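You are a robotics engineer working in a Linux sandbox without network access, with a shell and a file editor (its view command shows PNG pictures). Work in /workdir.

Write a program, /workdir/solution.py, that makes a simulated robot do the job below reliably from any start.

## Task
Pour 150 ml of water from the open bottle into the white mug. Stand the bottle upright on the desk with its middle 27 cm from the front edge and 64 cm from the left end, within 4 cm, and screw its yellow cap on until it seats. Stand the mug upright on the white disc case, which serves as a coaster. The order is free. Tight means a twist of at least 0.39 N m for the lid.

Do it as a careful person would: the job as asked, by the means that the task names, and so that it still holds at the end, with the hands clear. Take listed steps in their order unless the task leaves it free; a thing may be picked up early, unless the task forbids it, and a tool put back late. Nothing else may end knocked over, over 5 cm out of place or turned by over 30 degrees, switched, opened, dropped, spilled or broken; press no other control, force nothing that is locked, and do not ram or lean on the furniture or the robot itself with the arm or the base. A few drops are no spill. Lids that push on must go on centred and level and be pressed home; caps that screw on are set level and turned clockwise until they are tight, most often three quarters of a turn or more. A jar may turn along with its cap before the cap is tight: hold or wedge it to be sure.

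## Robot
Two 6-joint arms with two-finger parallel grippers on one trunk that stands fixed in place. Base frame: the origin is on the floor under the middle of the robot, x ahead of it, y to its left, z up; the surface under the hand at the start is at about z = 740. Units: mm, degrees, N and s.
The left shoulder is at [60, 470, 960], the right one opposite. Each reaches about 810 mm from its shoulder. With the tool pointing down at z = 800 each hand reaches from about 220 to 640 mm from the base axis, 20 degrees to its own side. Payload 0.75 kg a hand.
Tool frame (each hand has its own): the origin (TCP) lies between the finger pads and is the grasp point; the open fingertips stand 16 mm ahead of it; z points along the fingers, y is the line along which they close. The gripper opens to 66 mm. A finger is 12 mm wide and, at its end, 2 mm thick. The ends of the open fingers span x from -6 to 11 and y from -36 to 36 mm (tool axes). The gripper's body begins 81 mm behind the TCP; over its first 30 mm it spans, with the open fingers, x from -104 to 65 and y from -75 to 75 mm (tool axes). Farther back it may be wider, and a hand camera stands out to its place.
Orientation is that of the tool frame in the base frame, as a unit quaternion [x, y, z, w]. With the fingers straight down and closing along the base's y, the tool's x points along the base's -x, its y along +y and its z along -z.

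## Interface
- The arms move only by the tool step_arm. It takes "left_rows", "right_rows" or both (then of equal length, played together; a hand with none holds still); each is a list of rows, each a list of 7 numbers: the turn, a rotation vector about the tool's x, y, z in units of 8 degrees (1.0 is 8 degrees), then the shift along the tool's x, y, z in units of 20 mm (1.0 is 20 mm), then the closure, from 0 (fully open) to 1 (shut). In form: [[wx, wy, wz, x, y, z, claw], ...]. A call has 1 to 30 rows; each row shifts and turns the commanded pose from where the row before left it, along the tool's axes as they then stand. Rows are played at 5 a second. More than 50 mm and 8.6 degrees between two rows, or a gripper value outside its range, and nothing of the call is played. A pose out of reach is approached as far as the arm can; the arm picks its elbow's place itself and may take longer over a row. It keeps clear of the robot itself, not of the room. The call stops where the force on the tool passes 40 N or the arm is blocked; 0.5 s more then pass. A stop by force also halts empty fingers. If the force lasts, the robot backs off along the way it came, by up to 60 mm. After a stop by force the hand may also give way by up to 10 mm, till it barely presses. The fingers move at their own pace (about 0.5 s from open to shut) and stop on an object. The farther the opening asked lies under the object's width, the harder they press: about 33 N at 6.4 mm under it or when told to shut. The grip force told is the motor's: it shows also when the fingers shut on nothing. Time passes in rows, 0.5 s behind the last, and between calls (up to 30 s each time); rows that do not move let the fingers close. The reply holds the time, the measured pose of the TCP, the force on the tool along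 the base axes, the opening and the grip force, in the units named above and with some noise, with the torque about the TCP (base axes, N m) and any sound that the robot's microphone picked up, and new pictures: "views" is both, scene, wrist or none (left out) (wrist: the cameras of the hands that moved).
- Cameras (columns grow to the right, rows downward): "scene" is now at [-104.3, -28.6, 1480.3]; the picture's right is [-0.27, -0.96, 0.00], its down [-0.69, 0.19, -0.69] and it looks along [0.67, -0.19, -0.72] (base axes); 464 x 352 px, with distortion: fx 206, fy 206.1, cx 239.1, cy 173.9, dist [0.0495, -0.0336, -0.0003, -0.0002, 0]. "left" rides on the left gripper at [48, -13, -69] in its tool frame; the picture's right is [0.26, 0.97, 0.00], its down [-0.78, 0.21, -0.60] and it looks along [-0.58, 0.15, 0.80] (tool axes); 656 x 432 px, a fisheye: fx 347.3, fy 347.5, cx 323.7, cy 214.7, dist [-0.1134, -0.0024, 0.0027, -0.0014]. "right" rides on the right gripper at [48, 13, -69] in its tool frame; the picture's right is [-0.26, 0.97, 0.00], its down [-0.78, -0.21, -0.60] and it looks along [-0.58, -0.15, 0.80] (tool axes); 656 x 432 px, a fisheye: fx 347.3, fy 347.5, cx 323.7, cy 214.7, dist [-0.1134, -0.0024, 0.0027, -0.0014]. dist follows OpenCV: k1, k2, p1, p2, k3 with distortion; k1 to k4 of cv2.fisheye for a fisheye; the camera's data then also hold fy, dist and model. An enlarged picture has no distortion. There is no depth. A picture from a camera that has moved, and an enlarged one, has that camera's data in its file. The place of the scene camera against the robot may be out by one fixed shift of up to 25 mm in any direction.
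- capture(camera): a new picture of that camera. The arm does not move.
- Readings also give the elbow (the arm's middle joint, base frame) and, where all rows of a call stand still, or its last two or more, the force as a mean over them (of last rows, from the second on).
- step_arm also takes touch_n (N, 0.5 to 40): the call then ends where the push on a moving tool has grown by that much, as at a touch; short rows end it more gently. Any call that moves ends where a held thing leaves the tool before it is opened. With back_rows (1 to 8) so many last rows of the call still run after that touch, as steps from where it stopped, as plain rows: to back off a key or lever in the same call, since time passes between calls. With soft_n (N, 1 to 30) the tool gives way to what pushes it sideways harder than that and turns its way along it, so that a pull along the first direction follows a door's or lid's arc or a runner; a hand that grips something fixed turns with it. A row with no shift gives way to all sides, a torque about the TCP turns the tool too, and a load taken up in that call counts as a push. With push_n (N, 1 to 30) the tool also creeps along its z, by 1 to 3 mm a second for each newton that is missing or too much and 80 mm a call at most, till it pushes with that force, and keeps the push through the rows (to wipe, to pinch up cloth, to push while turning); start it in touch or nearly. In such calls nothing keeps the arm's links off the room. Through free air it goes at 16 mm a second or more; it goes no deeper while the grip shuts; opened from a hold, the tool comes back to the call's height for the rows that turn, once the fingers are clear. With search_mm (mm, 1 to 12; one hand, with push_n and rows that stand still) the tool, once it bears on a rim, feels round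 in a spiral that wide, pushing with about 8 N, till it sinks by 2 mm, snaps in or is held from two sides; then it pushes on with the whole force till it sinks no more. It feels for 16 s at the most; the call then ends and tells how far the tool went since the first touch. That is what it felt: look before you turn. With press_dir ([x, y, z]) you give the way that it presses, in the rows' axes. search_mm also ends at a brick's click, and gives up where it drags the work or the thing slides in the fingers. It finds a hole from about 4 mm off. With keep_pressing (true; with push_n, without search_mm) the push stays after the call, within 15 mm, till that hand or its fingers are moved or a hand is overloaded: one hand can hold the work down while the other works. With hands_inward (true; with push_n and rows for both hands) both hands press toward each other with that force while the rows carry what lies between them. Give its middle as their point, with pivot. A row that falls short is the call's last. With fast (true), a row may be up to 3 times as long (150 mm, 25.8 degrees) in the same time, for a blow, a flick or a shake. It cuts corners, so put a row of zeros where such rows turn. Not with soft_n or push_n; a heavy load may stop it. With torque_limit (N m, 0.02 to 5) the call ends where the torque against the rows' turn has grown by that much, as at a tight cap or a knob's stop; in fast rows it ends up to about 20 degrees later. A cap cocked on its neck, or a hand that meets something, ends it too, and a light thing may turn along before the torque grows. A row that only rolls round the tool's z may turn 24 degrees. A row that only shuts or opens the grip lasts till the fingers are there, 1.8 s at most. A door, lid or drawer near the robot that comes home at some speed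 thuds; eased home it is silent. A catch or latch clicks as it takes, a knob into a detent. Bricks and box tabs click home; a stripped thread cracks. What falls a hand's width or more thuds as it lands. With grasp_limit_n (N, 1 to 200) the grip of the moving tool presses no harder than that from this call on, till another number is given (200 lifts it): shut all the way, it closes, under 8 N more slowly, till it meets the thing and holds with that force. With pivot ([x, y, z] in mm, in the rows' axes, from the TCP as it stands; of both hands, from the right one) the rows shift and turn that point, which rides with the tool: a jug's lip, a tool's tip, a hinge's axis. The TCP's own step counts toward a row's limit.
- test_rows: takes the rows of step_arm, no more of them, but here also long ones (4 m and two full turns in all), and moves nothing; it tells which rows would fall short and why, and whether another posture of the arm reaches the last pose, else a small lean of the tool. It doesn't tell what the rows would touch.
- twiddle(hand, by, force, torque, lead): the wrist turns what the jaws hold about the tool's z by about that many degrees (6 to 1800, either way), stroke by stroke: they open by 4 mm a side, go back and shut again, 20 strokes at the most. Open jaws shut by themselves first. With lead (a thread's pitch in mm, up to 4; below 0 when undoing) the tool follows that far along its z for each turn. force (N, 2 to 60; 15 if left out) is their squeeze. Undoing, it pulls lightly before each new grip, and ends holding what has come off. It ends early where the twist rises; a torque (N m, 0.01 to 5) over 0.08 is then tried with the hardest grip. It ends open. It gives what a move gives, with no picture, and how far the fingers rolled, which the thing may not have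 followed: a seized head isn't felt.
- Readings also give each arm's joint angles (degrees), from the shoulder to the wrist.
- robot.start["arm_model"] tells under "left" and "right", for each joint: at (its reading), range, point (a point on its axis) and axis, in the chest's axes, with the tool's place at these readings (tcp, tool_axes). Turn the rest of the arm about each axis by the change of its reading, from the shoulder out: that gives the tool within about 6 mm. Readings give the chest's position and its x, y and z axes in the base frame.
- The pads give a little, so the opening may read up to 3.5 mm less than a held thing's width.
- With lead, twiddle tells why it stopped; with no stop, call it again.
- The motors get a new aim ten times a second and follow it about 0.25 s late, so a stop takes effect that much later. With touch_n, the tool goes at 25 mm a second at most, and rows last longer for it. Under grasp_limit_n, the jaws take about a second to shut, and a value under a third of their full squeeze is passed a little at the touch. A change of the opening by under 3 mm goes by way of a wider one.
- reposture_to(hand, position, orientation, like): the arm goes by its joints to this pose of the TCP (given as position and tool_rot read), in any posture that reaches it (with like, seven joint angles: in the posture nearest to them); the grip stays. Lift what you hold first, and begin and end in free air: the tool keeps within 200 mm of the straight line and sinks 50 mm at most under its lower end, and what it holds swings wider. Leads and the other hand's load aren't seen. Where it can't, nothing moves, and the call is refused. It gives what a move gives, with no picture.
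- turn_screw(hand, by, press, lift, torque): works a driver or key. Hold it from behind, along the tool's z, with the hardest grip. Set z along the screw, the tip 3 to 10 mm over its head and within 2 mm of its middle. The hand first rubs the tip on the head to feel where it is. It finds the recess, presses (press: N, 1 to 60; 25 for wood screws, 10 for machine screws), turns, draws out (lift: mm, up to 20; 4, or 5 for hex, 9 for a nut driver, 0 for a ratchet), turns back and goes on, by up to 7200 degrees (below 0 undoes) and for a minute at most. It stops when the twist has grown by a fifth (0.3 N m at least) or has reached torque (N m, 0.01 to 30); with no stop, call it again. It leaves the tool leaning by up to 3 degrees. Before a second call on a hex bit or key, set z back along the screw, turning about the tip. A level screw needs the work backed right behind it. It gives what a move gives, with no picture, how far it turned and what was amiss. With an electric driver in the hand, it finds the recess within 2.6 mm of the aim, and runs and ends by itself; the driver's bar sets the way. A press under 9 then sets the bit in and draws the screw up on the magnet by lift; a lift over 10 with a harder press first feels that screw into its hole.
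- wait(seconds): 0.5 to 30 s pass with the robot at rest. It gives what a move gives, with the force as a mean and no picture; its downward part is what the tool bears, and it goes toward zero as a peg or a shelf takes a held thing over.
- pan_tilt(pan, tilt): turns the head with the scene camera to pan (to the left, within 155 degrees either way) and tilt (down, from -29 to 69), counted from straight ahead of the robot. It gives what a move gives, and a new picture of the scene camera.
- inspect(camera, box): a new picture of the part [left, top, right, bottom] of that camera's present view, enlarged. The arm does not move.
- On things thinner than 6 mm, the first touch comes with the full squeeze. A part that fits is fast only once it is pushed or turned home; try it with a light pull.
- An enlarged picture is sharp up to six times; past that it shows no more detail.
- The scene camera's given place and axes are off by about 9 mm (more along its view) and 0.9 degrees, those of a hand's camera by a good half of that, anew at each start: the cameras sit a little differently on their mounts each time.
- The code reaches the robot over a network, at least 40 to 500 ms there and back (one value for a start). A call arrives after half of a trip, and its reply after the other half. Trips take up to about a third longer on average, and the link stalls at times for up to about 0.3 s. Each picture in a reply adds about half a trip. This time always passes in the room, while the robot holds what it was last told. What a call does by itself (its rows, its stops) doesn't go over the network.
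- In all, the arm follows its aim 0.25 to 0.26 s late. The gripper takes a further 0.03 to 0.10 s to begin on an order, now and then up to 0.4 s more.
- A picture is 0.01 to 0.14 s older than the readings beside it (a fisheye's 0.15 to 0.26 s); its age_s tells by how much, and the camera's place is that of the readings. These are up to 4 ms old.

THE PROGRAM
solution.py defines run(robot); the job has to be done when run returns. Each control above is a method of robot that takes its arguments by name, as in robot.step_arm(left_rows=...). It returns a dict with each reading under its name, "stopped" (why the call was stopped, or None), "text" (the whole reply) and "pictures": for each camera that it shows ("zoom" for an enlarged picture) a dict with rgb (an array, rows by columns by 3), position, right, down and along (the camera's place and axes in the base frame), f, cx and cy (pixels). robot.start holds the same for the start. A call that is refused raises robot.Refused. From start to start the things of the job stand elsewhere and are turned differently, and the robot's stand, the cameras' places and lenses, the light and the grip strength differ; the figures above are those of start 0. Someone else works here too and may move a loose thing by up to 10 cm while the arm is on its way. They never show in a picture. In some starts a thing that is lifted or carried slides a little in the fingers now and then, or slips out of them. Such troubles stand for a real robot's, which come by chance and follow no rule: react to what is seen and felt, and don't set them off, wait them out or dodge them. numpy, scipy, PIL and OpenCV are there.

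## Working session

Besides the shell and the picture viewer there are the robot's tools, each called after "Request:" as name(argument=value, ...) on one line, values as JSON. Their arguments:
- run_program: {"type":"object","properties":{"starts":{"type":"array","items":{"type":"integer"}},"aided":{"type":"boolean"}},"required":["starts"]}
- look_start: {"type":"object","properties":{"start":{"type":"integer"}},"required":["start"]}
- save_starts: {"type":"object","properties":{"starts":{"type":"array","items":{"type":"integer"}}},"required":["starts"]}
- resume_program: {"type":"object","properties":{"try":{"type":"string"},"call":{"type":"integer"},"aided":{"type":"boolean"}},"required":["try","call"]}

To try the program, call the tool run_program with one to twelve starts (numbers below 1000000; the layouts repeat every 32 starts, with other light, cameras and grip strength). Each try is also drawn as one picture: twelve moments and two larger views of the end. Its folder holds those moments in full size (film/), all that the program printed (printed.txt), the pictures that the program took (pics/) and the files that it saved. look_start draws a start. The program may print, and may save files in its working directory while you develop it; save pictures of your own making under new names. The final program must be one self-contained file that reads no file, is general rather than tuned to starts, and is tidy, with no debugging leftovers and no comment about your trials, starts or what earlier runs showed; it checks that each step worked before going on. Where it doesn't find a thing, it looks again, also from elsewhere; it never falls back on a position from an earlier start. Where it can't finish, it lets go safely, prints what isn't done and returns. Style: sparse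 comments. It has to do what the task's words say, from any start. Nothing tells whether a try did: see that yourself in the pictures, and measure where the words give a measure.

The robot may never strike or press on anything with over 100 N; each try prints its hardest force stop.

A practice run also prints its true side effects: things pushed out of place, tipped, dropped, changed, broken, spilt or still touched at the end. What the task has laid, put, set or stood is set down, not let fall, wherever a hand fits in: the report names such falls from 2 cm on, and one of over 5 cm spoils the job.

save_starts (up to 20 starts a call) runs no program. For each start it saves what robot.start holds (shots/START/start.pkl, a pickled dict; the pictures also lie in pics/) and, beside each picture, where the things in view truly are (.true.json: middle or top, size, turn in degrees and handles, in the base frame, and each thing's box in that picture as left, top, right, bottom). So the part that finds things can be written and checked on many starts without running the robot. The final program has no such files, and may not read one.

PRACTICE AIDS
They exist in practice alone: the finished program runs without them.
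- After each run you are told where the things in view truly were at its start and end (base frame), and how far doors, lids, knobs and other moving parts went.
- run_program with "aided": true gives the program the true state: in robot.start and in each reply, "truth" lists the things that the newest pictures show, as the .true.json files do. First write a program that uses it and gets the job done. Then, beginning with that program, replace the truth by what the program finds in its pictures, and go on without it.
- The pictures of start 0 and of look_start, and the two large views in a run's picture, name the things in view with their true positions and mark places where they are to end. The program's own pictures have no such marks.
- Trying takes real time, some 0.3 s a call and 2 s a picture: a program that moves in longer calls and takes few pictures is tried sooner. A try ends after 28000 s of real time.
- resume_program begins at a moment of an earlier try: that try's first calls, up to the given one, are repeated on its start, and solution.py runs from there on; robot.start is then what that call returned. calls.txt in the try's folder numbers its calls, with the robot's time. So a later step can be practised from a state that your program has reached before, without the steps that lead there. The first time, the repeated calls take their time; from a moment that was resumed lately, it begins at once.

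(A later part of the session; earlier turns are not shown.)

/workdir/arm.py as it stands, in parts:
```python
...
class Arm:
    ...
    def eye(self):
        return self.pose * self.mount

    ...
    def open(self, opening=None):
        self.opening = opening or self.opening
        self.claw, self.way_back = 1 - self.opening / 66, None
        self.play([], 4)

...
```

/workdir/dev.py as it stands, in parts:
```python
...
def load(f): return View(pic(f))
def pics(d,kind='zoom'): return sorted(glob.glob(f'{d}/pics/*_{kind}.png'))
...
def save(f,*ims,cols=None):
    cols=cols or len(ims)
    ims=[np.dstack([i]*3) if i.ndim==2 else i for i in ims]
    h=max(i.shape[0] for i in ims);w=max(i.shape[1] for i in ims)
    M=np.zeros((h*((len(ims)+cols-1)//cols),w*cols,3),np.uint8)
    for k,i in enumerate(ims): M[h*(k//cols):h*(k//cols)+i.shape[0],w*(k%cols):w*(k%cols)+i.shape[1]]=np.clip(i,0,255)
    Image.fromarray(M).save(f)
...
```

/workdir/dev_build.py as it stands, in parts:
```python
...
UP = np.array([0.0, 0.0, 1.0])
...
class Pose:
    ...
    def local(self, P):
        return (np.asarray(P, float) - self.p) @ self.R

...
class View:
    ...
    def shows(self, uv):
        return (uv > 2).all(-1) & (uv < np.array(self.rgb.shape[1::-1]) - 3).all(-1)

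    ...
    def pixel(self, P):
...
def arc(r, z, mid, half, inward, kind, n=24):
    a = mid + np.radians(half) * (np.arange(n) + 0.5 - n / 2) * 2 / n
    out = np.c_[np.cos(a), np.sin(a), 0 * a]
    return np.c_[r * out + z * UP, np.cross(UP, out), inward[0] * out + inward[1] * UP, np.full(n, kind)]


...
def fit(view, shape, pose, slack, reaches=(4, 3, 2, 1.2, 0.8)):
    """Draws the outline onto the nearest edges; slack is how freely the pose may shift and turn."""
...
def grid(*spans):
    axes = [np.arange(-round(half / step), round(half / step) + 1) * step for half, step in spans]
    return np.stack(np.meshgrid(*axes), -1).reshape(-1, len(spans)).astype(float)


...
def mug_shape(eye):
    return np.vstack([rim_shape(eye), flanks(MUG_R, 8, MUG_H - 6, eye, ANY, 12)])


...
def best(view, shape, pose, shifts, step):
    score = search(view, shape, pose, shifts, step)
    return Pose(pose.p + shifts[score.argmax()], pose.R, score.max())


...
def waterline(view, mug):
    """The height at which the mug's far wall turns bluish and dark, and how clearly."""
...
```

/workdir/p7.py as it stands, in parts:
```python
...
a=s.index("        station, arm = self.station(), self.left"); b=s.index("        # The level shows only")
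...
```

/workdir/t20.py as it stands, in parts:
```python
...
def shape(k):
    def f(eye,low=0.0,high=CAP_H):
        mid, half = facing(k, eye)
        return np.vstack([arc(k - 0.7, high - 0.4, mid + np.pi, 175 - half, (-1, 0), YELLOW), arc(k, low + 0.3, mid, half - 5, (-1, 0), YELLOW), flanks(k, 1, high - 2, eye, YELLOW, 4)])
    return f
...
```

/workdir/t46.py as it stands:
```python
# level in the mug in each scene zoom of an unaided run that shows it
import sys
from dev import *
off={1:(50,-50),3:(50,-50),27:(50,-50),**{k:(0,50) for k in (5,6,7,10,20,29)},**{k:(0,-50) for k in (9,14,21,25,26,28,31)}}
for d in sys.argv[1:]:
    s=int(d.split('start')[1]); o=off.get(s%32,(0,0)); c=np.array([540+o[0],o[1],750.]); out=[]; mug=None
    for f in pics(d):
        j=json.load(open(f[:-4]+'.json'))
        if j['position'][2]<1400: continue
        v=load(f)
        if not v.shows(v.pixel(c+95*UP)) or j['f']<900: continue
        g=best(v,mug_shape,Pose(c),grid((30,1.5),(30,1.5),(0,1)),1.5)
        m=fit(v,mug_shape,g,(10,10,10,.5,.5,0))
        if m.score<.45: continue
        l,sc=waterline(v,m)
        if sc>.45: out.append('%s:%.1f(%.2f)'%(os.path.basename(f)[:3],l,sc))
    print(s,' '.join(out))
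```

View /workdir/pics/m.png

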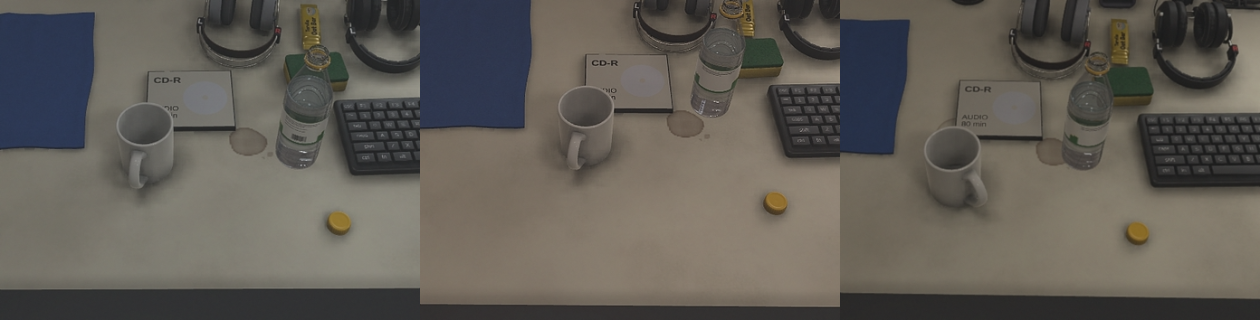

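```bash
cd /workdir && OMP_NUM_THREADS=1 python3 t46.py runs/051_start227 runs/051_start235; cat > t56.py <<'EOF'
from dev import *
r=lambda f,h=300: (lambda a: cv2.resize(a,(int(a.shape[1]*h/a.shape[0]),h),interpolation=cv2.INTER_AREA))(load(f).rgb)
d='runs/051_start224/pics/'
save('pics/m.png',*[r(d+n+'_zoom.png') for n in ('046','055','061')])
for s in (227,235):
    P=[f for f in pics(f'runs/051_start{s}') if json.load(open(f[:-4]+'.json'))['position'][2]>1400]
    print(s,[os.path.basename(f)[:3] for f in P[-6:]])
EOF
python3 t56.py
```

```text
227 201:36.1(0.98) 210:38.4(0.99) 219:39.7(0.98) 248:40.1(1.00) 250:44.3(1.00) 379:40.1(1.00) 382:40.1(1.00) 387:39.8(1.00)
235 
227 ['386', '387', '390', '402', '415', '416']
235 ['373', '374', '375', '376', '377', '378']
```

View /workdir/pics/m.png

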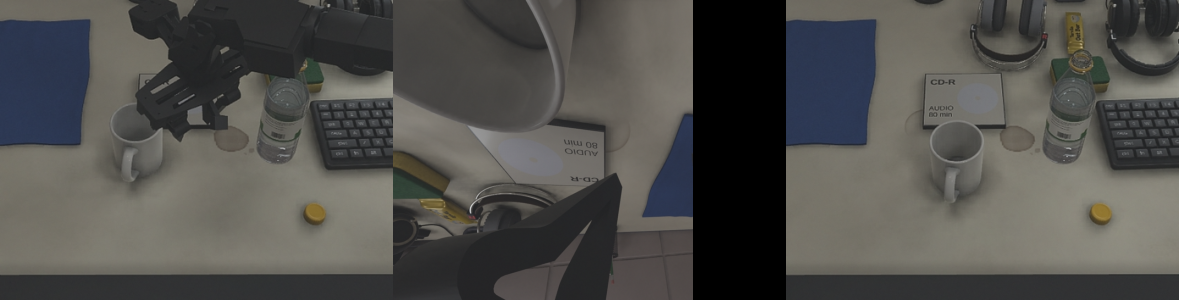

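```bash
cd /workdir && cat > t57.py <<'EOF'
import sys
from dev import *
off={1:(50,-50),3:(50,-50),27:(50,-50),**{k:(0,50) for k in (5,6,7,10,20,29)},**{k:(0,-50) for k in (9,14,21,25,26,28,31)}}
d=sys.argv[1]; s=int(d.split('start')[1]); o=off.get(s%32,(0,0)); c=np.array([540+o[0],o[1],750.]); ims=[]
for f in pics(d):
    j=json.load(open(f[:-4]+'.json')); n=int(os.path.basename(f)[:3])
    if j['position'][2]<1400 or j['f']<900 or n<int(sys.argv[2]): continue
    v=load(f)
    if not v.shows(v.pixel(c+95*UP)): continue
    g=best(v,mug_shape,Pose(c),grid((60,1.5),(60,1.5),(0,1)),1.5)
    m=fit(v,mug_shape,g,(10,10,10,.5,.5,0))
    l,sc=waterline(v,m)
    print(n,m.p.round(1),round(m.score,2),round(l,1),round(sc,2))
    if str(n) in sys.argv[3:]:
        uv=v.pixel(m(70*UP)).astype(int); k=6
        im=cv2.resize(v.rgb[max(uv[1]-55,0):uv[1]+35,max(uv[0]-50,0):uv[0]+50],None,fx=4,fy=4,interpolation=cv2.INTER_CUBIC)
        im=np.clip((im.astype(float)-im.mean())*2+128,0,255).astype(np.uint8)
        o0=np.array([max(uv[0]-50,0),max(uv[1]-55,0)]); eye=m.local(v.p)
        for P,col in ((arc(35.8,l,np.arctan2(-eye[1],-eye[0]),55,(1,0),0,9)[:,:3],(255,0,0)),(mug_shape(eye)[::3,:3],(0,255,0))):
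            for p in (v.pixel(m(P))-o0+.5)*4-.5: cv2.circle(im,tuple(int(round(x)) for x in p),1,col,-1)
        ims.append(im)
if ims: save('pics/m.png',*ims)
EOF
OMP_NUM_THREADS=1 python3 t57.py runs/051_start235 200 | tail -6; OMP_NUM_THREADS=1 python3 t57.py runs/051_start227 195 248 250 382
```

```text
372 [532.6  35.5 749.3] 0.74 41.9 0.57
373 [535.4  35.  747.3] 0.71 41.5 0.88
375 [532.9  35.4 748.8] 0.82 42.3 0.64
376 [533.3  35.1 749.4] 0.62 41.2 0.66
377 [532.8  35.4 749.2] 0.78 41.8 0.62
378 [535.7  35.1 747. ] 0.7 41.4 0.85
201 [606.  -57.5 752.8] 0.52 36.1 0.98
210 [603.8 -56.2 754.2] 0.52 38.4 0.99
219 [604.9 -56.2 753.5] 0.49 39.7 0.98
248 [604.1 -55.9 753.9] 0.46 40.1 1.0
250 [602.8 -56.4 750.6] 0.53 44.3 1.0
257 [604.6 -56.5 753.5] 0.52 52.5 0.21
379 [603.9 -55.9 754. ] 0.45 40.1 1.0
382 [604.1 -55.9 753.9] 0.45 40.1 1.0
387 [603.4 -56.2 754.4] 0.53 39.8 1.0
```

View /workdir/pics/m.png

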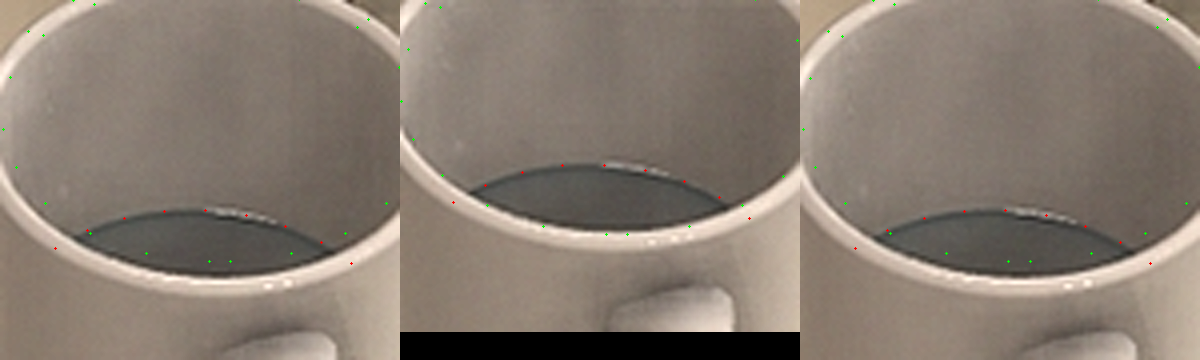

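```bash
cd /workdir && cat > t58.py <<'EOF'
import sys
from dev import *
off={1:(50,-50),3:(50,-50),27:(50,-50),**{k:(0,50) for k in (5,6,7,10,20,29)},**{k:(0,-50) for k in (9,14,21,25,26,28,31)}}
for d in sys.argv[1:]:
    s=int(d.split('start')[1]); o=off.get(s%32,(0,0)); c=np.array([540+o[0],o[1],750.]); out=[]
    for f in pics(d)[::-1]:
        j=json.load(open(f[:-4]+'.json'))
        if j['position'][2]<1400 or j['f']<900: continue
        v=load(f)
        if not v.shows(v.pixel(c+95*UP)): continue
        F=[]
        for z in (-30,-15,0,15,30):
            g=best(v,mug_shape,Pose(c+z*UP),grid((72,2),(60,2),(0,1)),2)
            F.append(fit(v,mug_shape,g,(30,30,30,.5,.5,0)))
        m=max(F,key=lambda f:f.score); l,sc=waterline(v,m)
        if m.score>.6 and sc>.5: out.append('%.0f ml (%.2f)'%((l-5.5)*4.026,m.score))
        if len(out)==2: break
    print(s,*out,open(d+'/printed.txt').read().strip().split('\n')[-1])
EOF
time OMP_NUM_THREADS=1 python3 t58.py runs/051_start*
```

```text
224 156 ml (0.92) 155 ml (0.92) Done, with about 155 ml in the mug.
225 151 ml (0.90) 152 ml (0.88) Done, with about 152 ml in the mug.
226 146 ml (0.89) 145 ml (0.95) Done, with about 145 ml in the mug.
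227 148 ml (0.89) 149 ml (0.88) Done, with about 149 ml in the mug.
228 144 ml (0.89) 144 ml (0.89) Done, with about 144 ml in the mug.
229 150 ml (0.91) 150 ml (0.91) Done, with about 150 ml in the mug.
230 153 ml (0.91) 153 ml (0.91) Done, with about 153 ml in the mug.
231 150 ml (0.89) 148 ml (0.97) Done, with about 149 ml in the mug.
232 147 ml (0.86) 147 ml (0.88) Done, with about 148 ml in the mug.
233 154 ml (0.91) 151 ml (0.96) Done, with about 155 ml in the mug.
234 146 ml (0.87) 145 ml (0.84) Done, with about 147 ml in the mug.
235 144 ml (0.75) 143 ml (0.76) Done, with about 145 ml in the mug.
real	0m10.316s
user	0m8.985s
sys	0m1.840s
```

```bash
cd /workdir && grep -n "#" solution.py | cut -c1-170; python3 - <<'EOF'
import ast,re
s=open('solution.py').read(); t=ast.parse(s)
names=set()
for n in ast.walk(t):
    if isinstance(n,(ast.FunctionDef,ast.ClassDef)): names.add(n.name)
    if isinstance(n,ast.Name) and isinstance(n.ctx,ast.Store): names.add(n.id)
    if isinstance(n,ast.Attribute) and isinstance(n.ctx,ast.Store): names.add(n.attr)
    if isinstance(n,ast.arg): names.add(n.arg)
print('once:',[n for n in names if len(re.findall(r'\b'+n+r'\b',s))<2])
for f in ast.walk(t):
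    if isinstance(f,ast.FunctionDef):
        st={n.id for n in ast.walk(f) if isinstance(n,ast.Name) and isinstance(n.ctx,ast.Store)}|{a.arg for a in f.args.args}
        ld={n.id for n in ast.walk(f) if isinstance(n,ast.Name) and isinstance(n.ctx,ast.Load)}
        if st-ld-{'_','self'}: print(f.name,st-ld)
print([ (i+1,len(l)) for i,l in enumerate(s.split('\n')) if len(l)>128])
print(re.findall(r'\n{4,}',s).__len__(), re.findall(r'import .*',s))
EOF
cmp solution.py old/solution_051.py && echo same; sed -n '/^def run/,$p' solution.py
```

```text
173:# An outline is an array of rows: point, direction, inward side, and the channel that is stronger inside.
352:# least, sure: scores of a fit; posts: upright cylinders (x, top, radius) that the hands keep clear of
488:# balls (x, y, z, radius) that enclose the open hand, in tool axes
588:            # Far out, the joints' friction alone can read as a force that stops the arm.
730:RISE = 9.0  # mm of level for each further degree of tilt, at the most
731:TIGHT, SEAT = 0.39, 7.0  # N m, and how far the cap sinks before its thread takes
815:    # Places are kept as the scene camera sees them; arm.bias carries them over to an arm.
908:        # The robot's stand hides the front edge, except far to the right.
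945:        # The label fills the open jaws, so they go round the taper and slide down from there.
1119:        # From the mug's right the arm has the shortest reach, and the hand leaves the view into the mug free.
1137:        # The level shows only while nothing flows, so the water goes in by doses, each at a steeper tilt.
1149:            # Following a bottle that has slid far would bring the hand onto the mug's handle.
1209:        # The held cap hides much of the hand's view, so the neck is looked for first.
1222:        # One camera tells the place least well along the tool's x, so the tries differ that way.
once: ['__mul__', '__call__']
recheck {'middle'}
[(708, 133), (1190, 129)]
0 ['import namedtuple', 'import product', 'import cv2', 'import numpy as np', 'import Rotation as Rot']
same
def run(robot):
    job = Job(robot)
    steps = [(job.set_up, "finding the things"), (job.seat_mug, "standing the mug on the case"),
             (job.pour, "pouring the water"), (job.close_bottle, "screwing the cap on"),
             (job.seat_mug, "checking the mug"), (job.stand_bottle, "standing the bottle in its place")]
    for i, (step, _) in enumerate(steps):
        if not job.attempt(step):
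            print("Not done:", "; ".join(what for _, what in steps[i:]))
            return
    print(f"Done, with about {(job.level - MUG_FLOOR) * ML_PER_MM:.0f} ml in the mug.")
```

Request:
run_program(starts=[236,237,238,239,240,241,242,243,244,245,246,247])

```text
start 236: the program ran to its end; ended at 715 s after 376 calls; force stops 0; side effects: none; picture: runs/052_start236/film.png
truly, at the start (base frame, mm): water bottle middle [404.0, -54.0, 846.0], turned -55.0 degrees; mug middle [381.0, 71.0, 787.0], turned -67.0 degrees; left desk end top [465.0, -105.0, 740.0], turned -90.0 degrees; sealed white disc case middle [540.0, 0.0, 745.0], turned -90.0 degrees; lid middle [310.0, -200.0, 746.0], turned -90.0 degrees; sponge middle [588.0, -210.0, 756.0]
truly, at the end (base frame, mm): water bottle middle [392.0, -132.0, 846.0], turned -77.0 degrees; mug middle [540.0, -18.0, 798.0], turned -94.0 degrees; left desk end top [465.0, -105.0, 740.0], turned -90.0 degrees; sealed white disc case middle [540.0, 1.0, 745.0], turned -90.0 degrees; microfibre cloth middle [601.0, 329.0, 743.0], its own corners [[424.0, 487.0, 743.0], [445.0, 164.0, 744.0], [767.0, 178.0, 743.0], [747.0, 500.0, 745.0]], 100% lying open; keyboard middle [465.0, -450.0, 753.0], turned -88.0 degrees; lid middle [392.0, -132.0, 950.0], turned 35.0 degrees
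truly, parts that move: monitor turns from 0 (shut) to -8 (open) degrees: 0 at the start, 0 to 0 on the way, 0 at the end
Done, with about 157 ml in the mug.

start 237: the program ran to its end; ended at 567 s after 351 calls; force stops 0; side effects: none; picture: runs/052_start237/film.png
truly, at the start (base frame, mm): water bottle middle [420.0, -29.0, 846.0], turned 150.0 degrees; mug middle [404.0, 76.0, 787.0], turned -178.0 degrees; left desk end top [465.0, -105.0, 740.0], turned -90.0 degrees; sealed white disc case middle [540.0, 0.0, 745.0], turned -90.0 degrees; lid middle [310.0, -200.0, 746.0], turned -90.0 degrees; sponge middle [588.0, -210.0, 756.0]
truly, at the end (base frame, mm): water bottle middle [392.0, -123.0, 846.0], turned 143.0 degrees; mug middle [534.0, -11.0, 798.0], turned -125.0 degrees; left desk end top [465.0, -105.0, 740.0], turned -90.0 degrees; sealed white disc case middle [541.0, -3.0, 745.0], turned -90.0 degrees; microfibre cloth middle [601.0, 329.0, 743.0], its own corners [[424.0, 487.0, 743.0], [445.0, 164.0, 744.0], [767.0, 178.0, 743.0], [747.0, 500.0, 745.0]], 100% lying open; keyboard middle [465.0, -450.0, 753.0], turned -88.0 degrees; lid middle [392.0, -123.0, 950.0], turned 43.0 degrees
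truly, parts that move: monitor turns from 0 (shut) to -8 (open) degrees: 0 at the start, 0 to 0 on the way, 0 at the end
Done, with about 148 ml in the mug.

start 238: the program ran to its end; ended at 572 s after 372 calls; force stops 0; side effects: none; picture: runs/052_start238/film.png
truly, at the start (base frame, mm): water bottle middle [406.0, -84.0, 846.0], turned -22.0 degrees; mug middle [414.0, 33.0, 787.0], turned -95.0 degrees; left desk end top [465.0, -155.0, 740.0], turned -90.0 degrees; sealed white disc case middle [540.0, -50.0, 745.0], turned -90.0 degrees; lid middle [310.0, -250.0, 746.0], turned -90.0 degrees; sponge middle [588.0, -260.0, 756.0]; keyboard middle [465.0, -500.0, 753.0], turned -88.0 degrees
truly, at the end (base frame, mm): water bottle middle [399.0, -174.0, 846.0], turned -9.0 degrees; mug middle [528.0, -65.0, 798.0], turned -131.0 degrees; left desk end top [465.0, -155.0, 740.0], turned -90.0 degrees; sealed white disc case middle [542.0, -48.0, 745.0], turned -90.0 degrees; lid middle [399.0, -174.0, 950.0], turned 43.0 degrees; microfibre cloth middle [601.0, 279.0, 743.0], its own corners [[424.0, 437.0, 743.0], [445.0, 114.0, 744.0], [767.0, 128.0, 743.0], [747.0, 450.0, 745.0]], 100% lying open; keyboard middle [465.0, -500.0, 753.0], turned -88.0 degrees; sponge middle [588.0, -260.0, 756.0]; black headphones middle [684.0, -400.0, 783.0], turned -90.0 degrees
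truly, parts that move: monitor turns from 0 (shut) to -8 (open) degrees: 0 at the start, 0 to 0 on the way, 0 at the end
Done, with about 148 ml in the mug.

start 239: the program ran to its end; ended at 571 s after 333 calls; force stops 0; side effects: none; picture: runs/052_start239/film.png
truly, at the start (base frame, mm): water bottle middle [448.0, -121.0, 846.0], turned 95.0 degrees; mug middle [366.0, 98.0, 787.0], turned 175.0 degrees; sealed white disc case middle [540.0, 0.0, 745.0], turned -90.0 degrees; lid middle [310.0, -200.0, 746.0], turned -90.0 degrees; sponge middle [588.0, -210.0, 756.0]; keyboard middle [465.0, -450.0, 753.0], turned -88.0 degrees
truly, at the end (base frame, mm): water bottle middle [389.0, -112.0, 846.0], turned 92.0 degrees; mug middle [542.0, 11.0, 798.0], turned 140.0 degrees; left desk end top [465.0, -105.0, 740.0], turned -90.0 degrees; sealed white disc case middle [542.0, -1.0, 745.0], turned -90.0 degrees; microfibre cloth middle [601.0, 329.0, 743.0], its own corners [[424.0, 487.0, 743.0], [445.0, 164.0, 744.0], [767.0, 178.0, 743.0], [747.0, 500.0, 745.0]], 100% lying open; keyboard middle [465.0, -450.0, 753.0], turned -88.0 degrees; lid middle [389.0, -112.0, 950.0], turned 48.0 degrees
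truly, parts that move: monitor turns from 0 (shut) to -8 (open) degrees: 0 at the start, 0 to 0 on the way, 0 at the end
pour: the bottle has slid in the fingers
Done, with about 145 ml in the mug.

start 240: the program ran to its end; ended at 525 s after 307 calls; force stops 0; side effects: none; picture: runs/052_start240/film.png
truly, at the start (base frame, mm): water bottle middle [464.0, -158.0, 846.0], turned 46.0 degrees; mug middle [384.0, 104.0, 787.0], turned -17.0 degrees; left desk end top [465.0, -105.0, 740.0], turned -90.0 degrees; sealed white disc case middle [540.0, 0.0, 745.0], turned -90.0 degrees; lid middle [310.0, -200.0, 746.0], turned -90.0 degrees; sponge middle [588.0, -210.0, 756.0]; keyboard middle [465.0, -450.0, 753.0], turned -88.0 degrees
truly, at the end (base frame, mm): water bottle middle [383.0, -131.0, 846.0], turned 75.0 degrees; mug middle [537.0, -30.0, 798.0], turned -89.0 degrees; left desk end top [465.0, -105.0, 740.0], turned -90.0 degrees; sealed white disc case middle [542.0, -1.0, 745.0], turned -90.0 degrees; microfibre cloth middle [601.0, 329.0, 743.0], its own corners [[424.0, 487.0, 743.0], [445.0, 164.0, 744.0], [767.0, 178.0, 743.0], [747.0, 500.0, 745.0]], 100% lying open; keyboard middle [465.0, -450.0, 753.0], turned -88.0 degrees; lid middle [383.0, -131.0, 950.0], turned 36.0 degrees
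truly, parts that move: monitor turns from 0 (shut) to -8 (open) degrees: 0 at the start, 0 to 0 on the way, 0 at the end
Done, with about 142 ml in the mug.

start 241: the program ran to its end; ended at 549 s after 358 calls; force stops 0; side effects: none; picture: runs/052_start241/film.png
truly, at the start (base frame, mm): water bottle middle [411.0, -39.0, 846.0], turned 111.0 degrees; mug middle [401.0, 102.0, 787.0], turned -2.0 degrees; left desk end top [465.0, -105.0, 740.0], turned -90.0 degrees; sealed white disc case middle [540.0, 0.0, 745.0], turned -90.0 degrees; lid middle [310.0, -200.0, 746.0], turned -90.0 degrees; sponge middle [588.0, -210.0, 756.0]
truly, at the end (base frame, mm): water bottle middle [398.0, -116.0, 846.0], turned 108.0 degrees; mug middle [566.0, -2.0, 798.0], turned -20.0 degrees; left desk end top [465.0, -105.0, 740.0], turned -90.0 degrees; sealed white disc case middle [534.0, 1.0, 745.0], turned -90.0 degrees; microfibre cloth middle [601.0, 329.0, 743.0], its own corners [[424.0, 487.0, 743.0], [445.0, 164.0, 744.0], [767.0, 178.0, 743.0], [747.0, 500.0, 745.0]], 100% lying open; keyboard middle [465.0, -450.0, 753.0], turned -88.0 degrees; lid middle [398.0, -116.0, 950.0], turned 48.0 degrees
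truly, parts that move: monitor turns from 0 (shut) to -8 (open) degrees: 0 at the start, 0 to 0 on the way, 0 at the end
close_bottle: the bottle has slid in the fingers
Done, with about 147 ml in the mug.

start 242: the program ran to its end; ended at 544 s after 332 calls; force stops 0; side effects: none; picture: runs/052_start242/film.png
truly, at the start (base frame, mm): water bottle middle [430.0, -170.0, 846.0], turned -60.0 degrees; mug middle [393.0, 30.0, 787.0], turned 176.0 degrees; left desk end top [465.0, -105.0, 740.0], turned -90.0 degrees; sealed white disc case middle [540.0, 0.0, 745.0], turned -90.0 degrees; lid middle [310.0, -200.0, 746.0], turned -90.0 degrees; sponge middle [588.0, -210.0, 756.0]; keyboard middle [465.0, -450.0, 753.0], turned -88.0 degrees
truly, at the end (base frame, mm): water bottle middle [397.0, -114.0, 846.0], turned -37.0 degrees; mug middle [535.0, 1.0, 798.0], turned 151.0 degrees; left desk end top [465.0, -105.0, 740.0], turned -90.0 degrees; sealed white disc case middle [542.0, 0.0, 745.0], turned -90.0 degrees; microfibre cloth middle [601.0, 329.0, 743.0], its own corners [[424.0, 487.0, 743.0], [445.0, 164.0, 744.0], [767.0, 178.0, 743.0], [747.0, 500.0, 745.0]], 100% lying open; keyboard middle [465.0, -450.0, 753.0], turned -88.0 degrees; lid middle [397.0, -114.0, 950.0], turned 48.0 degrees
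truly, parts that move: monitor turns from 0 (shut) to -8 (open) degrees: 0 at the start, 0 to 0 on the way, 0 at the end; first amplifier level knob turns from 0 (shut) to 270 (open) degrees: 25 at the start, 25 to 25 on the way, 25 at the end
pour: the bottle has slid in the fingers
Done, with about 150 ml in the mug.

start 243: the program ran to its end; ended at 582 s after 362 calls; force stops 0; side effects: none; picture: runs/052_start243/film.png
truly, at the start (base frame, mm): water bottle middle [387.0, -59.0, 846.0], turned -74.0 degrees; mug middle [378.0, 87.0, 787.0], turned 142.0 degrees; left desk end top [465.0, -105.0, 740.0], turned -90.0 degrees; sealed white disc case middle [540.0, 0.0, 745.0], turned -90.0 degrees; lid middle [310.0, -200.0, 746.0], turned -90.0 degrees; sponge middle [588.0, -210.0, 756.0]
truly, at the end (base frame, mm): water bottle middle [393.0, -124.0, 846.0], turned -95.0 degrees; mug middle [535.0, 11.0, 798.0], turned 136.0 degrees; left desk end top [465.0, -105.0, 740.0], turned -90.0 degrees; sealed white disc case middle [542.0, -2.0, 745.0], turned -90.0 degrees; microfibre cloth middle [601.0, 329.0, 743.0], its own corners [[424.0, 487.0, 743.0], [445.0, 164.0, 744.0], [767.0, 178.0, 743.0], [747.0, 500.0, 745.0]], 100% lying open; keyboard middle [465.0, -450.0, 753.0], turned -88.0 degrees; lid middle [393.0, -124.0, 950.0], turned 41.0 degrees
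truly, parts that move: monitor turns from 0 (shut) to -8 (open) degrees: 0 at the start, 0 to 0 on the way, 0 at the end; first amplifier level knob turns from 0 (shut) to 270 (open) degrees: 25 at the start, 25 to 25 on the way, 25 at the end
Done, with about 143 ml in the mug.

start 244: the program ran to its end; ended at 494 s after 306 calls; force stops 0; side effects: none; picture: runs/052_start244/film.png
truly, at the start (base frame, mm): water bottle middle [453.0, -99.0, 846.0], turned -79.0 degrees; mug middle [386.0, 131.0, 787.0], turned 151.0 degrees; left desk end top [465.0, -55.0, 740.0], turned -90.0 degrees; sealed white disc case middle [540.0, 50.0, 745.0], turned -90.0 degrees; lid middle [310.0, -150.0, 746.0], turned -90.0 degrees; sponge middle [588.0, -160.0, 756.0]; keyboard middle [465.0, -400.0, 753.0], turned -88.0 degrees
truly, at the end (base frame, mm): water bottle middle [392.0, -78.0, 846.0], turned -25.0 degrees; mug middle [527.0, 57.0, 798.0], turned 148.0 degrees; left desk end top [465.0, -55.0, 740.0], turned -90.0 degrees; sealed white disc case middle [542.0, 49.0, 745.0], turned -90.0 degrees; microfibre cloth middle [601.0, 379.0, 743.0], its own corners [[424.0, 537.0, 743.0], [445.0, 214.0, 744.0], [767.0, 228.0, 743.0], [747.0, 550.0, 745.0]], 100% lying open; keyboard middle [465.0, -400.0, 753.0], turned -88.0 degrees; lid middle [392.0, -78.0, 950.0], turned 42.0 degrees
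truly, parts that move: monitor turns from 0 (shut) to -8 (open) degrees: 0 at the start, 0 to 0 on the way, 0 at the end; first amplifier level knob turns from 0 (shut) to 270 (open) degrees: 25 at the start, 25 to 25 on the way, 25 at the end
Done, with about 147 ml in the mug.

start 245: the program ran to its end; ended at 660 s after 383 calls; force stops 0; side effects: none; picture: runs/052_start245/film.png
truly, at the start (base frame, mm): water bottle middle [387.0, -80.0, 846.0], turned -120.0 degrees; mug middle [368.0, 20.0, 787.0], turned 179.0 degrees; left desk end top [465.0, -155.0, 740.0], turned -90.0 degrees; sealed white disc case middle [540.0, -50.0, 745.0], turned -90.0 degrees; lid middle [310.0, -250.0, 746.0], turned -90.0 degrees; sponge middle [588.0, -260.0, 756.0]
truly, at the end (base frame, mm): water bottle middle [396.0, -172.0, 846.0], turned -115.0 degrees; mug middle [531.0, -57.0, 798.0], turned -161.0 degrees; left desk end top [465.0, -155.0, 740.0], turned -90.0 degrees; sealed white disc case middle [542.0, -49.0, 745.0], turned -90.0 degrees; lid middle [396.0, -172.0, 950.0], turned 45.0 degrees; microfibre cloth middle [601.0, 279.0, 743.0], its own corners [[424.0, 437.0, 743.0], [445.0, 114.0, 744.0], [767.0, 128.0, 743.0], [747.0, 450.0, 745.0]], 100% lying open; keyboard middle [465.0, -500.0, 753.0], turned -88.0 degrees; sponge middle [588.0, -260.0, 756.0]; black headphones middle [684.0, -400.0, 783.0], turned -90.0 degrees
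truly, parts that move: monitor turns from 0 (shut) to -8 (open) degrees: 0 at the start, 0 to 0 on the way, 0 at the end
Done, with about 152 ml in the mug.

start 246: the program ran to its end; ended at 605 s after 310 calls; force stops 0; side effects: none; picture: runs/052_start246/film.png
truly, at the start (base frame, mm): water bottle middle [447.0, -133.0, 846.0], turned 79.0 degrees; mug middle [403.0, 20.0, 787.0], turned 116.0 degrees; left desk end top [465.0, -105.0, 740.0], turned -90.0 degrees; sealed white disc case middle [540.0, 0.0, 745.0], turned -90.0 degrees; lid middle [310.0, -200.0, 746.0], turned -90.0 degrees
truly, at the end (base frame, mm): water bottle middle [382.0, -130.0, 846.0], turned 89.0 degrees; mug middle [527.0, -1.0, 798.0], turned 158.0 degrees; left desk end top [465.0, -105.0, 740.0], turned -90.0 degrees; sealed white disc case middle [542.0, -2.0, 745.0], turned -90.0 degrees; microfibre cloth middle [601.0, 329.0, 743.0], its own corners [[424.0, 487.0, 743.0], [445.0, 164.0, 744.0], [767.0, 178.0, 743.0], [747.0, 500.0, 745.0]], 100% lying open; keyboard middle [465.0, -450.0, 753.0], turned -88.0 degrees; lid middle [382.0, -130.0, 950.0], turned 37.0 degrees
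truly, parts that move: monitor turns from 0 (shut) to -8 (open) degrees: 0 at the start, 0 to 0 on the way, 0 at the end
Done, with about 149 ml in the mug.

start 247: the program ran to its end; ended at 549 s after 305 calls; force stops 0; side effects: none; picture: runs/052_start247/film.png
truly, at the start (base frame, mm): water bottle middle [490.0, -133.0, 846.0], turned 82.0 degrees; mug middle [389.0, 89.0, 787.0], turned -159.0 degrees; left desk end top [465.0, -105.0, 740.0], turned -90.0 degrees; sealed white disc case middle [540.0, 0.0, 745.0], turned -90.0 degrees; lid middle [310.0, -200.0, 746.0], turned -90.0 degrees; sponge middle [588.0, -210.0, 756.0]; keyboard middle [465.0, -450.0, 753.0], turned -88.0 degrees
truly, at the end (base frame, mm): water bottle middle [381.0, -122.0, 846.0], turned 115.0 degrees; mug middle [542.0, -17.0, 798.0], turned -72.0 degrees; left desk end top [465.0, -105.0, 740.0], turned -90.0 degrees; sealed white disc case middle [541.0, -2.0, 745.0], turned -90.0 degrees; microfibre cloth middle [601.0, 329.0, 743.0], its own corners [[424.0, 487.0, 743.0], [445.0, 164.0, 744.0], [767.0, 178.0, 743.0], [747.0, 500.0, 745.0]], 100% lying open; keyboard middle [465.0, -450.0, 753.0], turned -88.0 degrees; lid middle [381.0, -122.0, 950.0], turned 46.0 degrees
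truly, parts that move: monitor turns from 0 (shut) to -8 (open) degrees: 0 at the start, 0 to 0 on the way, 0 at the end
Done, with about 149 ml in the mug.
```

Request:
run_program(starts=[248,249,250,251,252,253,254,255,283,257,259,269])

```text
start 248: the program ran to its end; ended at 746 s after 514 calls; force stops 0; side effects: none; picture: runs/053_start248/film.png
truly, at the start (base frame, mm): water bottle middle [415.0, -47.0, 846.0], turned 134.0 degrees; mug middle [425.0, 87.0, 787.0], turned -90.0 degrees; left desk end top [465.0, -105.0, 740.0], turned -90.0 degrees; sealed white disc case middle [540.0, 0.0, 745.0], turned -90.0 degrees; lid middle [310.0, -200.0, 746.0], turned -90.0 degrees; sponge middle [588.0, -210.0, 756.0]; keyboard middle [465.0, -450.0, 753.0], turned -88.0 degrees
truly, at the end (base frame, mm): water bottle middle [399.0, -132.0, 846.0], turned 66.0 degrees; mug middle [546.0, -27.0, 798.0], turned -119.0 degrees; left desk end top [465.0, -105.0, 740.0], turned -90.0 degrees; sealed white disc case middle [538.0, 3.0, 745.0], turned -90.0 degrees; microfibre cloth middle [601.0, 329.0, 743.0], its own corners [[424.0, 487.0, 743.0], [445.0, 164.0, 744.0], [767.0, 178.0, 743.0], [747.0, 500.0, 745.0]], 100% lying open; keyboard middle [466.0, -455.0, 753.0], turned -88.0 degrees; lid middle [399.0, -132.0, 950.0], turned -99.0 degrees
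truly, parts that move: monitor turns from 0 (shut) to -8 (open) degrees: 0 at the start, 0 to 0 on the way, 0 at the end; first amplifier level knob turns from 0 (shut) to 270 (open) degrees: 25 at the start, 25 to 25 on the way, 25 at the end
seat_mug: the mug has slid in the fingers
pour: the bottle has slid in the fingers
Done, with about 154 ml in the mug.

start 249: the program ran to its end; ended at 558 s after 308 calls; force stops 0; side effects: none; picture: runs/053_start249/film.png
truly, at the start (base frame, mm): water bottle middle [458.0, -183.0, 846.0], turned 52.0 degrees; mug middle [394.0, 13.0, 787.0], turned -31.0 degrees; left desk end top [465.0, -155.0, 740.0], turned -90.0 degrees; sealed white disc case middle [540.0, -50.0, 745.0], turned -90.0 degrees; lid middle [310.0, -250.0, 746.0], turned -90.0 degrees; sponge middle [588.0, -260.0, 756.0]; keyboard middle [465.0, -500.0, 753.0], turned -88.0 degrees; black headphones middle [684.0, -400.0, 783.0], turned -90.0 degrees; snack bar middle [715.0, -272.0, 750.0], turned -6.0 degrees
truly, at the end (base frame, mm): water bottle middle [398.0, -178.0, 846.0], turned 62.0 degrees; mug middle [565.0, -62.0, 798.0], turned -15.0 degrees; left desk end top [465.0, -155.0, 740.0], turned -90.0 degrees; sealed white disc case middle [542.0, -48.0, 745.0], turned -90.0 degrees; lid middle [398.0, -178.0, 950.0], turned 37.0 degrees; microfibre cloth middle [601.0, 279.0, 743.0], its own corners [[424.0, 437.0, 743.0], [445.0, 114.0, 744.0], [767.0, 128.0, 743.0], [747.0, 450.0, 745.0]], 100% lying open; keyboard middle [465.0, -500.0, 753.0], turned -88.0 degrees; sponge middle [588.0, -260.0, 756.0]; black headphones middle [684.0, -400.0, 783.0], turned -90.0 degrees
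truly, parts that move: monitor turns from 0 (shut) to -8 (open) degrees: 0 at the start, 0 to 0 on the way, 0 at the end
Done, with about 156 ml in the mug.

start 250: the program ran to its end; ended at 540 s after 312 calls; force stops 0; side effects: none; picture: runs/053_start250/film.png
truly, at the start (base frame, mm): water bottle middle [451.0, -182.0, 846.0], turned 133.0 degrees; mug middle [396.0, 5.0, 787.0], turned 6.0 degrees; left desk end top [465.0, -155.0, 740.0], turned -90.0 degrees; sealed white disc case middle [540.0, -50.0, 745.0], turned -90.0 degrees; lid middle [310.0, -250.0, 746.0], turned -90.0 degrees; sponge middle [588.0, -260.0, 756.0]; keyboard middle [465.0, -500.0, 753.0], turned -88.0 degrees
truly, at the end (base frame, mm): water bottle middle [394.0, -163.0, 846.0], turned 167.0 degrees; mug middle [564.0, -47.0, 798.0], turned 18.0 degrees; left desk end top [465.0, -155.0, 740.0], turned -90.0 degrees; sealed white disc case middle [540.0, -51.0, 745.0], turned -90.0 degrees; lid middle [394.0, -163.0, 950.0], turned 48.0 degrees; keyboard middle [465.0, -500.0, 753.0], turned -88.0 degrees; microfibre cloth middle [601.0, 279.0, 743.0], its own corners [[424.0, 437.0, 743.0], [445.0, 114.0, 744.0], [767.0, 128.0, 743.0], [747.0, 450.0, 745.0]], 100% lying open; sponge middle [588.0, -260.0, 756.0]; black headphones middle [684.0, -400.0, 783.0], turned -90.0 degrees
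truly, parts that move: monitor turns from 0 (shut) to -8 (open) degrees: 0 at the start, 0 to 0 on the way, 0 at the end
Done, with about 149 ml in the mug.

start 251: the program ran to its end; ended at 1161 s after 760 calls; force stops 2, the hardest at 40 N; side effects: none; picture: runs/053_start251/film.png
truly, at the start (base frame, mm): water bottle middle [461.0, -87.0, 846.0], turned -56.0 degrees; mug middle [475.0, 37.0, 787.0], turned -90.0 degrees; left desk end top [515.0, -155.0, 740.0], turned -90.0 degrees; sealed white disc case middle [590.0, -50.0, 745.0], turned -90.0 degrees; lid middle [360.0, -250.0, 746.0], turned -90.0 degrees
truly, at the end (base frame, mm): water bottle middle [440.0, -172.0, 846.0], turned -96.0 degrees; mug middle [619.0, -63.0, 798.0], turned -125.0 degrees; left desk end top [515.0, -155.0, 740.0], turned -90.0 degrees; sealed white disc case middle [611.0, -62.0, 745.0], turned -97.0 degrees; lid middle [440.0, -172.0, 950.0], turned 36.0 degrees; microfibre cloth middle [651.0, 279.0, 743.0], its own corners [[474.0, 437.0, 743.0], [495.0, 114.0, 744.0], [817.0, 128.0, 743.0], [797.0, 450.0, 745.0]], 100% lying open; keyboard middle [515.0, -500.0, 753.0], turned -88.0 degrees
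seat_mug: the mug has slid in the fingers
seat_mug: the mug has slid in the fingers
seat_mug: the left hand has no way to the mug
seat_mug: the mug has slid in the fingers
seat_mug: the mug isn't on the middle of the case
seat_mug: the mug has slid in the fingers
withdrawing the right hand: the right arm stopped: stopped in row 5 (right hand): the force on the tool passed its limit at 40 N (the readings are from after the stop); the commanded pose is now the measured one
Done, with about 159 ml in the mug.

start 252: the program ran to its end; ended at 689 s after 362 calls; force stops 0; side effects: none; picture: runs/053_start252/film.png
truly, at the start (base frame, mm): water bottle middle [427.0, -123.0, 846.0], turned -95.0 degrees; mug middle [376.0, 15.0, 787.0], turned -163.0 degrees; left desk end top [465.0, -155.0, 740.0], turned -90.0 degrees; sealed white disc case middle [540.0, -50.0, 745.0], turned -90.0 degrees; lid middle [310.0, -250.0, 746.0], turned -90.0 degrees; sponge middle [588.0, -260.0, 756.0]; keyboard middle [465.0, -500.0, 753.0], turned -88.0 degrees
truly, at the end (base frame, mm): water bottle middle [389.0, -176.0, 846.0], turned -97.0 degrees; mug middle [528.0, -53.0, 798.0], turned -159.0 degrees; left desk end top [465.0, -155.0, 740.0], turned -90.0 degrees; sealed white disc case middle [542.0, -48.0, 745.0], turned -90.0 degrees; lid middle [389.0, -176.0, 950.0], turned 49.0 degrees; microfibre cloth middle [601.0, 279.0, 743.0], its own corners [[424.0, 437.0, 743.0], [445.0, 114.0, 744.0], [767.0, 128.0, 743.0], [747.0, 450.0, 745.0]], 100% lying open; keyboard middle [465.0, -500.0, 753.0], turned -88.0 degrees; sponge middle [588.0, -260.0, 756.0]; black headphones middle [684.0, -400.0, 783.0], turned -90.0 degrees
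truly, parts that move: monitor turns from 0 (shut) to -8 (open) degrees: 0 at the start, 0 to 0 on the way, 0 at the end
Done, with about 150 ml in the mug.

start 253: the program ran to its end; ended at 553 s after 308 calls; force stops 0; side effects: none; picture: runs/053_start253/film.png
truly, at the start (base frame, mm): water bottle middle [497.0, -93.0, 846.0], turned 21.0 degrees; mug middle [391.0, 80.0, 787.0], turned -66.0 degrees; left desk end top [465.0, -55.0, 740.0], turned -90.0 degrees; sealed white disc case middle [540.0, 50.0, 745.0], turned -90.0 degrees; lid middle [310.0, -150.0, 746.0], turned -90.0 degrees; keyboard middle [465.0, -400.0, 753.0], turned -88.0 degrees; sponge middle [588.0, -160.0, 756.0]
truly, at the end (base frame, mm): water bottle middle [399.0, -66.0, 846.0], turned 140.0 degrees; mug middle [548.0, 40.0, 798.0], turned -81.0 degrees; left desk end top [465.0, -55.0, 740.0], turned -90.0 degrees; sealed white disc case middle [542.0, 49.0, 745.0], turned -90.0 degrees; microfibre cloth middle [601.0, 379.0, 743.0], its own corners [[424.0, 537.0, 743.0], [445.0, 214.0, 744.0], [767.0, 228.0, 743.0], [747.0, 550.0, 745.0]], 100% lying open; keyboard middle [465.0, -400.0, 753.0], turned -88.0 degrees; lid middle [399.0, -66.0, 950.0], turned 86.0 degrees
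truly, parts that move: monitor turns from 0 (shut) to -8 (open) degrees: 0 at the start, 0 to 0 on the way, 0 at the end
Done, with about 148 ml in the mug.

start 254: the program ran to its end; ended at 695 s after 415 calls; force stops 0; side effects: none; picture: runs/053_start254/film.png
truly, at the start (base frame, mm): water bottle middle [419.0, -46.0, 846.0], turned 26.0 degrees; mug middle [398.0, 86.0, 787.0], turned -77.0 degrees; left desk end top [465.0, -105.0, 740.0], turned -90.0 degrees; sealed white disc case middle [540.0, 0.0, 745.0], turned -90.0 degrees; lid middle [310.0, -200.0, 746.0], turned -90.0 degrees; sponge middle [588.0, -210.0, 756.0]
truly, at the end (base frame, mm): water bottle middle [393.0, -125.0, 846.0], turned 33.0 degrees; mug middle [540.0, -9.0, 798.0], turned -102.0 degrees; left desk end top [465.0, -105.0, 740.0], turned -90.0 degrees; sealed white disc case middle [539.0, 7.0, 745.0], turned -90.0 degrees; microfibre cloth middle [601.0, 329.0, 743.0], its own corners [[424.0, 487.0, 743.0], [445.0, 164.0, 744.0], [767.0, 178.0, 743.0], [747.0, 500.0, 745.0]], 100% lying open; keyboard middle [465.0, -450.0, 753.0], turned -88.0 degrees; lid middle [393.0, -125.0, 950.0], turned 102.0 degrees
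truly, parts that move: monitor turns from 0 (shut) to -8 (open) degrees: 0 at the start, 0 to 0 on the way, 0 at the end; first amplifier level knob turns from 0 (shut) to 270 (open) degrees: 25 at the start, 25 to 25 on the way, 25 at the end
seat_mug: the mug has slid in the fingers
Done, with about 146 ml in the mug.

start 255: the program ran to its end; ended at 848 s after 498 calls; force stops 0; side effects: none; picture: runs/053_start255/film.png
truly, at the start (base frame, mm): water bottle middle [404.0, -95.0, 846.0], turned 90.0 degrees; mug middle [363.0, 9.0, 787.0], turned -154.0 degrees; left desk end top [465.0, -155.0, 740.0], turned -90.0 degrees; sealed white disc case middle [540.0, -50.0, 745.0], turned -90.0 degrees; lid middle [310.0, -250.0, 746.0], turned -90.0 degrees
truly, at the end (base frame, mm): water bottle middle [386.0, -172.0, 846.0], turned 31.0 degrees; mug middle [530.0, -52.0, 798.0], turned -162.0 degrees; left desk end top [465.0, -155.0, 740.0], turned -90.0 degrees; sealed white disc case middle [542.0, -49.0, 745.0], turned -90.0 degrees; lid middle [386.0, -172.0, 950.0], turned 46.0 degrees; microfibre cloth middle [601.0, 279.0, 743.0], its own corners [[424.0, 437.0, 743.0], [445.0, 114.0, 744.0], [767.0, 128.0, 743.0], [747.0, 450.0, 745.0]], 100% lying open; keyboard middle [465.0, -500.0, 753.0], turned -88.0 degrees; sponge middle [588.0, -260.0, 756.0]; black headphones middle [684.0, -400.0, 783.0], turned -90.0 degrees
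truly, parts that move: monitor turns from 0 (shut) to -8 (open) degrees: 0 at the start, 0 to 0 on the way, 0 at the end
pour: the bottle has slid in the fingers
Done, with about 144 ml in the mug.

start 283: the program ran to its end; ended at 663 s after 441 calls; force stops 0; side effects: none; picture: runs/053_start283/film.png
truly, at the start (base frame, mm): water bottle middle [461.0, -87.0, 846.0], turned -56.0 degrees; mug middle [475.0, 37.0, 787.0], turned -90.0 degrees; left desk end top [515.0, -155.0, 740.0], turned -90.0 degrees; sealed white disc case middle [590.0, -50.0, 745.0], turned -90.0 degrees; lid middle [360.0, -250.0, 746.0], turned -90.0 degrees
truly, at the end (base frame, mm): water bottle middle [432.0, -180.0, 846.0], turned -109.0 degrees; mug middle [589.0, -68.0, 798.0], turned -129.0 degrees; left desk end top [515.0, -155.0, 740.0], turned -90.0 degrees; sealed white disc case middle [603.0, -51.0, 745.0], turned -97.0 degrees; lid middle [432.0, -180.0, 950.0], turned 32.0 degrees; microfibre cloth middle [651.0, 279.0, 743.0], its own corners [[474.0, 437.0, 743.0], [495.0, 114.0, 744.0], [817.0, 128.0, 743.0], [797.0, 450.0, 745.0]], 100% lying open; keyboard middle [515.0, -500.0, 753.0], turned -88.0 degrees
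seat_mug: the mug has slid in the fingers
Done, with about 148 ml in the mug.

start 257: the program ran to its end; ended at 602 s after 347 calls; force stops 0; side effects: none; picture: runs/053_start257/film.png
truly, at the start (base frame, mm): water bottle middle [455.0, -94.0, 846.0], turned -3.0 degrees; mug middle [452.0, 26.0, 787.0], turned 88.0 degrees; left desk end top [515.0, -155.0, 740.0], turned -90.0 degrees; sealed white disc case middle [590.0, -50.0, 745.0], turned -90.0 degrees; lid middle [360.0, -250.0, 746.0], turned -90.0 degrees
truly, at the end (base frame, mm): water bottle middle [449.0, -173.0, 846.0], turned -43.0 degrees; mug middle [606.0, -32.0, 798.0], turned 78.0 degrees; left desk end top [515.0, -155.0, 740.0], turned -90.0 degrees; sealed white disc case middle [590.0, -52.0, 745.0], turned -90.0 degrees; lid middle [449.0, -173.0, 950.0], turned 37.0 degrees; microfibre cloth middle [651.0, 279.0, 743.0], its own corners [[474.0, 437.0, 743.0], [495.0, 114.0, 744.0], [817.0, 128.0, 743.0], [797.0, 450.0, 745.0]], 100% lying open; keyboard middle [515.0, -500.0, 753.0], turned -88.0 degrees
Done, with about 154 ml in the mug.

start 259: the program ran to its end; ended at 564 s after 345 calls; force stops 0; side effects: none; picture: runs/053_start259/film.png
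truly, at the start (base frame, mm): water bottle middle [548.0, -182.0, 846.0], turned 15.0 degrees; mug middle [444.0, 21.0, 787.0], turned 166.0 degrees; left desk end top [515.0, -155.0, 740.0], turned -90.0 degrees; sealed white disc case middle [590.0, -50.0, 745.0], turned -90.0 degrees; lid middle [360.0, -250.0, 746.0], turned -90.0 degrees; sponge middle [638.0, -260.0, 756.0]; keyboard middle [515.0, -500.0, 753.0], turned -88.0 degrees
truly, at the end (base frame, mm): water bottle middle [442.0, -176.0, 846.0], turned 36.0 degrees; mug middle [578.0, -58.0, 798.0], turned -161.0 degrees; left desk end top [515.0, -155.0, 740.0], turned -90.0 degrees; sealed white disc case middle [592.0, -49.0, 745.0], turned -90.0 degrees; lid middle [442.0, -176.0, 950.0], turned 28.0 degrees; microfibre cloth middle [651.0, 279.0, 743.0], its own corners [[474.0, 437.0, 743.0], [495.0, 114.0, 744.0], [817.0, 128.0, 743.0], [797.0, 450.0, 745.0]], 100% lying open; keyboard middle [515.0, -500.0, 753.0], turned -88.0 degrees
Done, with about 150 ml in the mug.

start 269: the program ran to its end; ended at 842 s after 513 calls; force stops 0; side effects: none; picture: runs/053_start269/film.png
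truly, at the start (base frame, mm): water bottle middle [420.0, -29.0, 846.0], turned 150.0 degrees; mug middle [404.0, 76.0, 787.0], turned -178.0 degrees; left desk end top [465.0, -105.0, 740.0], turned -90.0 degrees; sealed white disc case middle [540.0, 0.0, 745.0], turned -90.0 degrees; lid middle [310.0, -200.0, 746.0], turned -90.0 degrees
truly, at the end (base frame, mm): water bottle middle [389.0, -125.0, 846.0], turned 91.0 degrees; mug middle [550.0, -20.0, 798.0], turned -89.0 degrees; left desk end top [465.0, -105.0, 740.0], turned -90.0 degrees; sealed white disc case middle [541.0, -2.0, 745.0], turned -90.0 degrees; microfibre cloth middle [601.0, 329.0, 743.0], its own corners [[424.0, 487.0, 743.0], [445.0, 164.0, 744.0], [767.0, 178.0, 743.0], [747.0, 500.0, 745.0]], 100% lying open; keyboard middle [465.0, -450.0, 753.0], turned -88.0 degrees; lid middle [389.0, -125.0, 950.0], turned 42.0 degrees
truly, parts that move: monitor turns from 0 (shut) to -8 (open) degrees: 0 at the start, 0 to 0 on the way, 0 at the end
seat_mug: the bottle has slid in the fingers
seat_mug: the mug has slid in the fingers
pour: the bottle has slid in the fingers
Done, with about 145 ml in the mug.
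```

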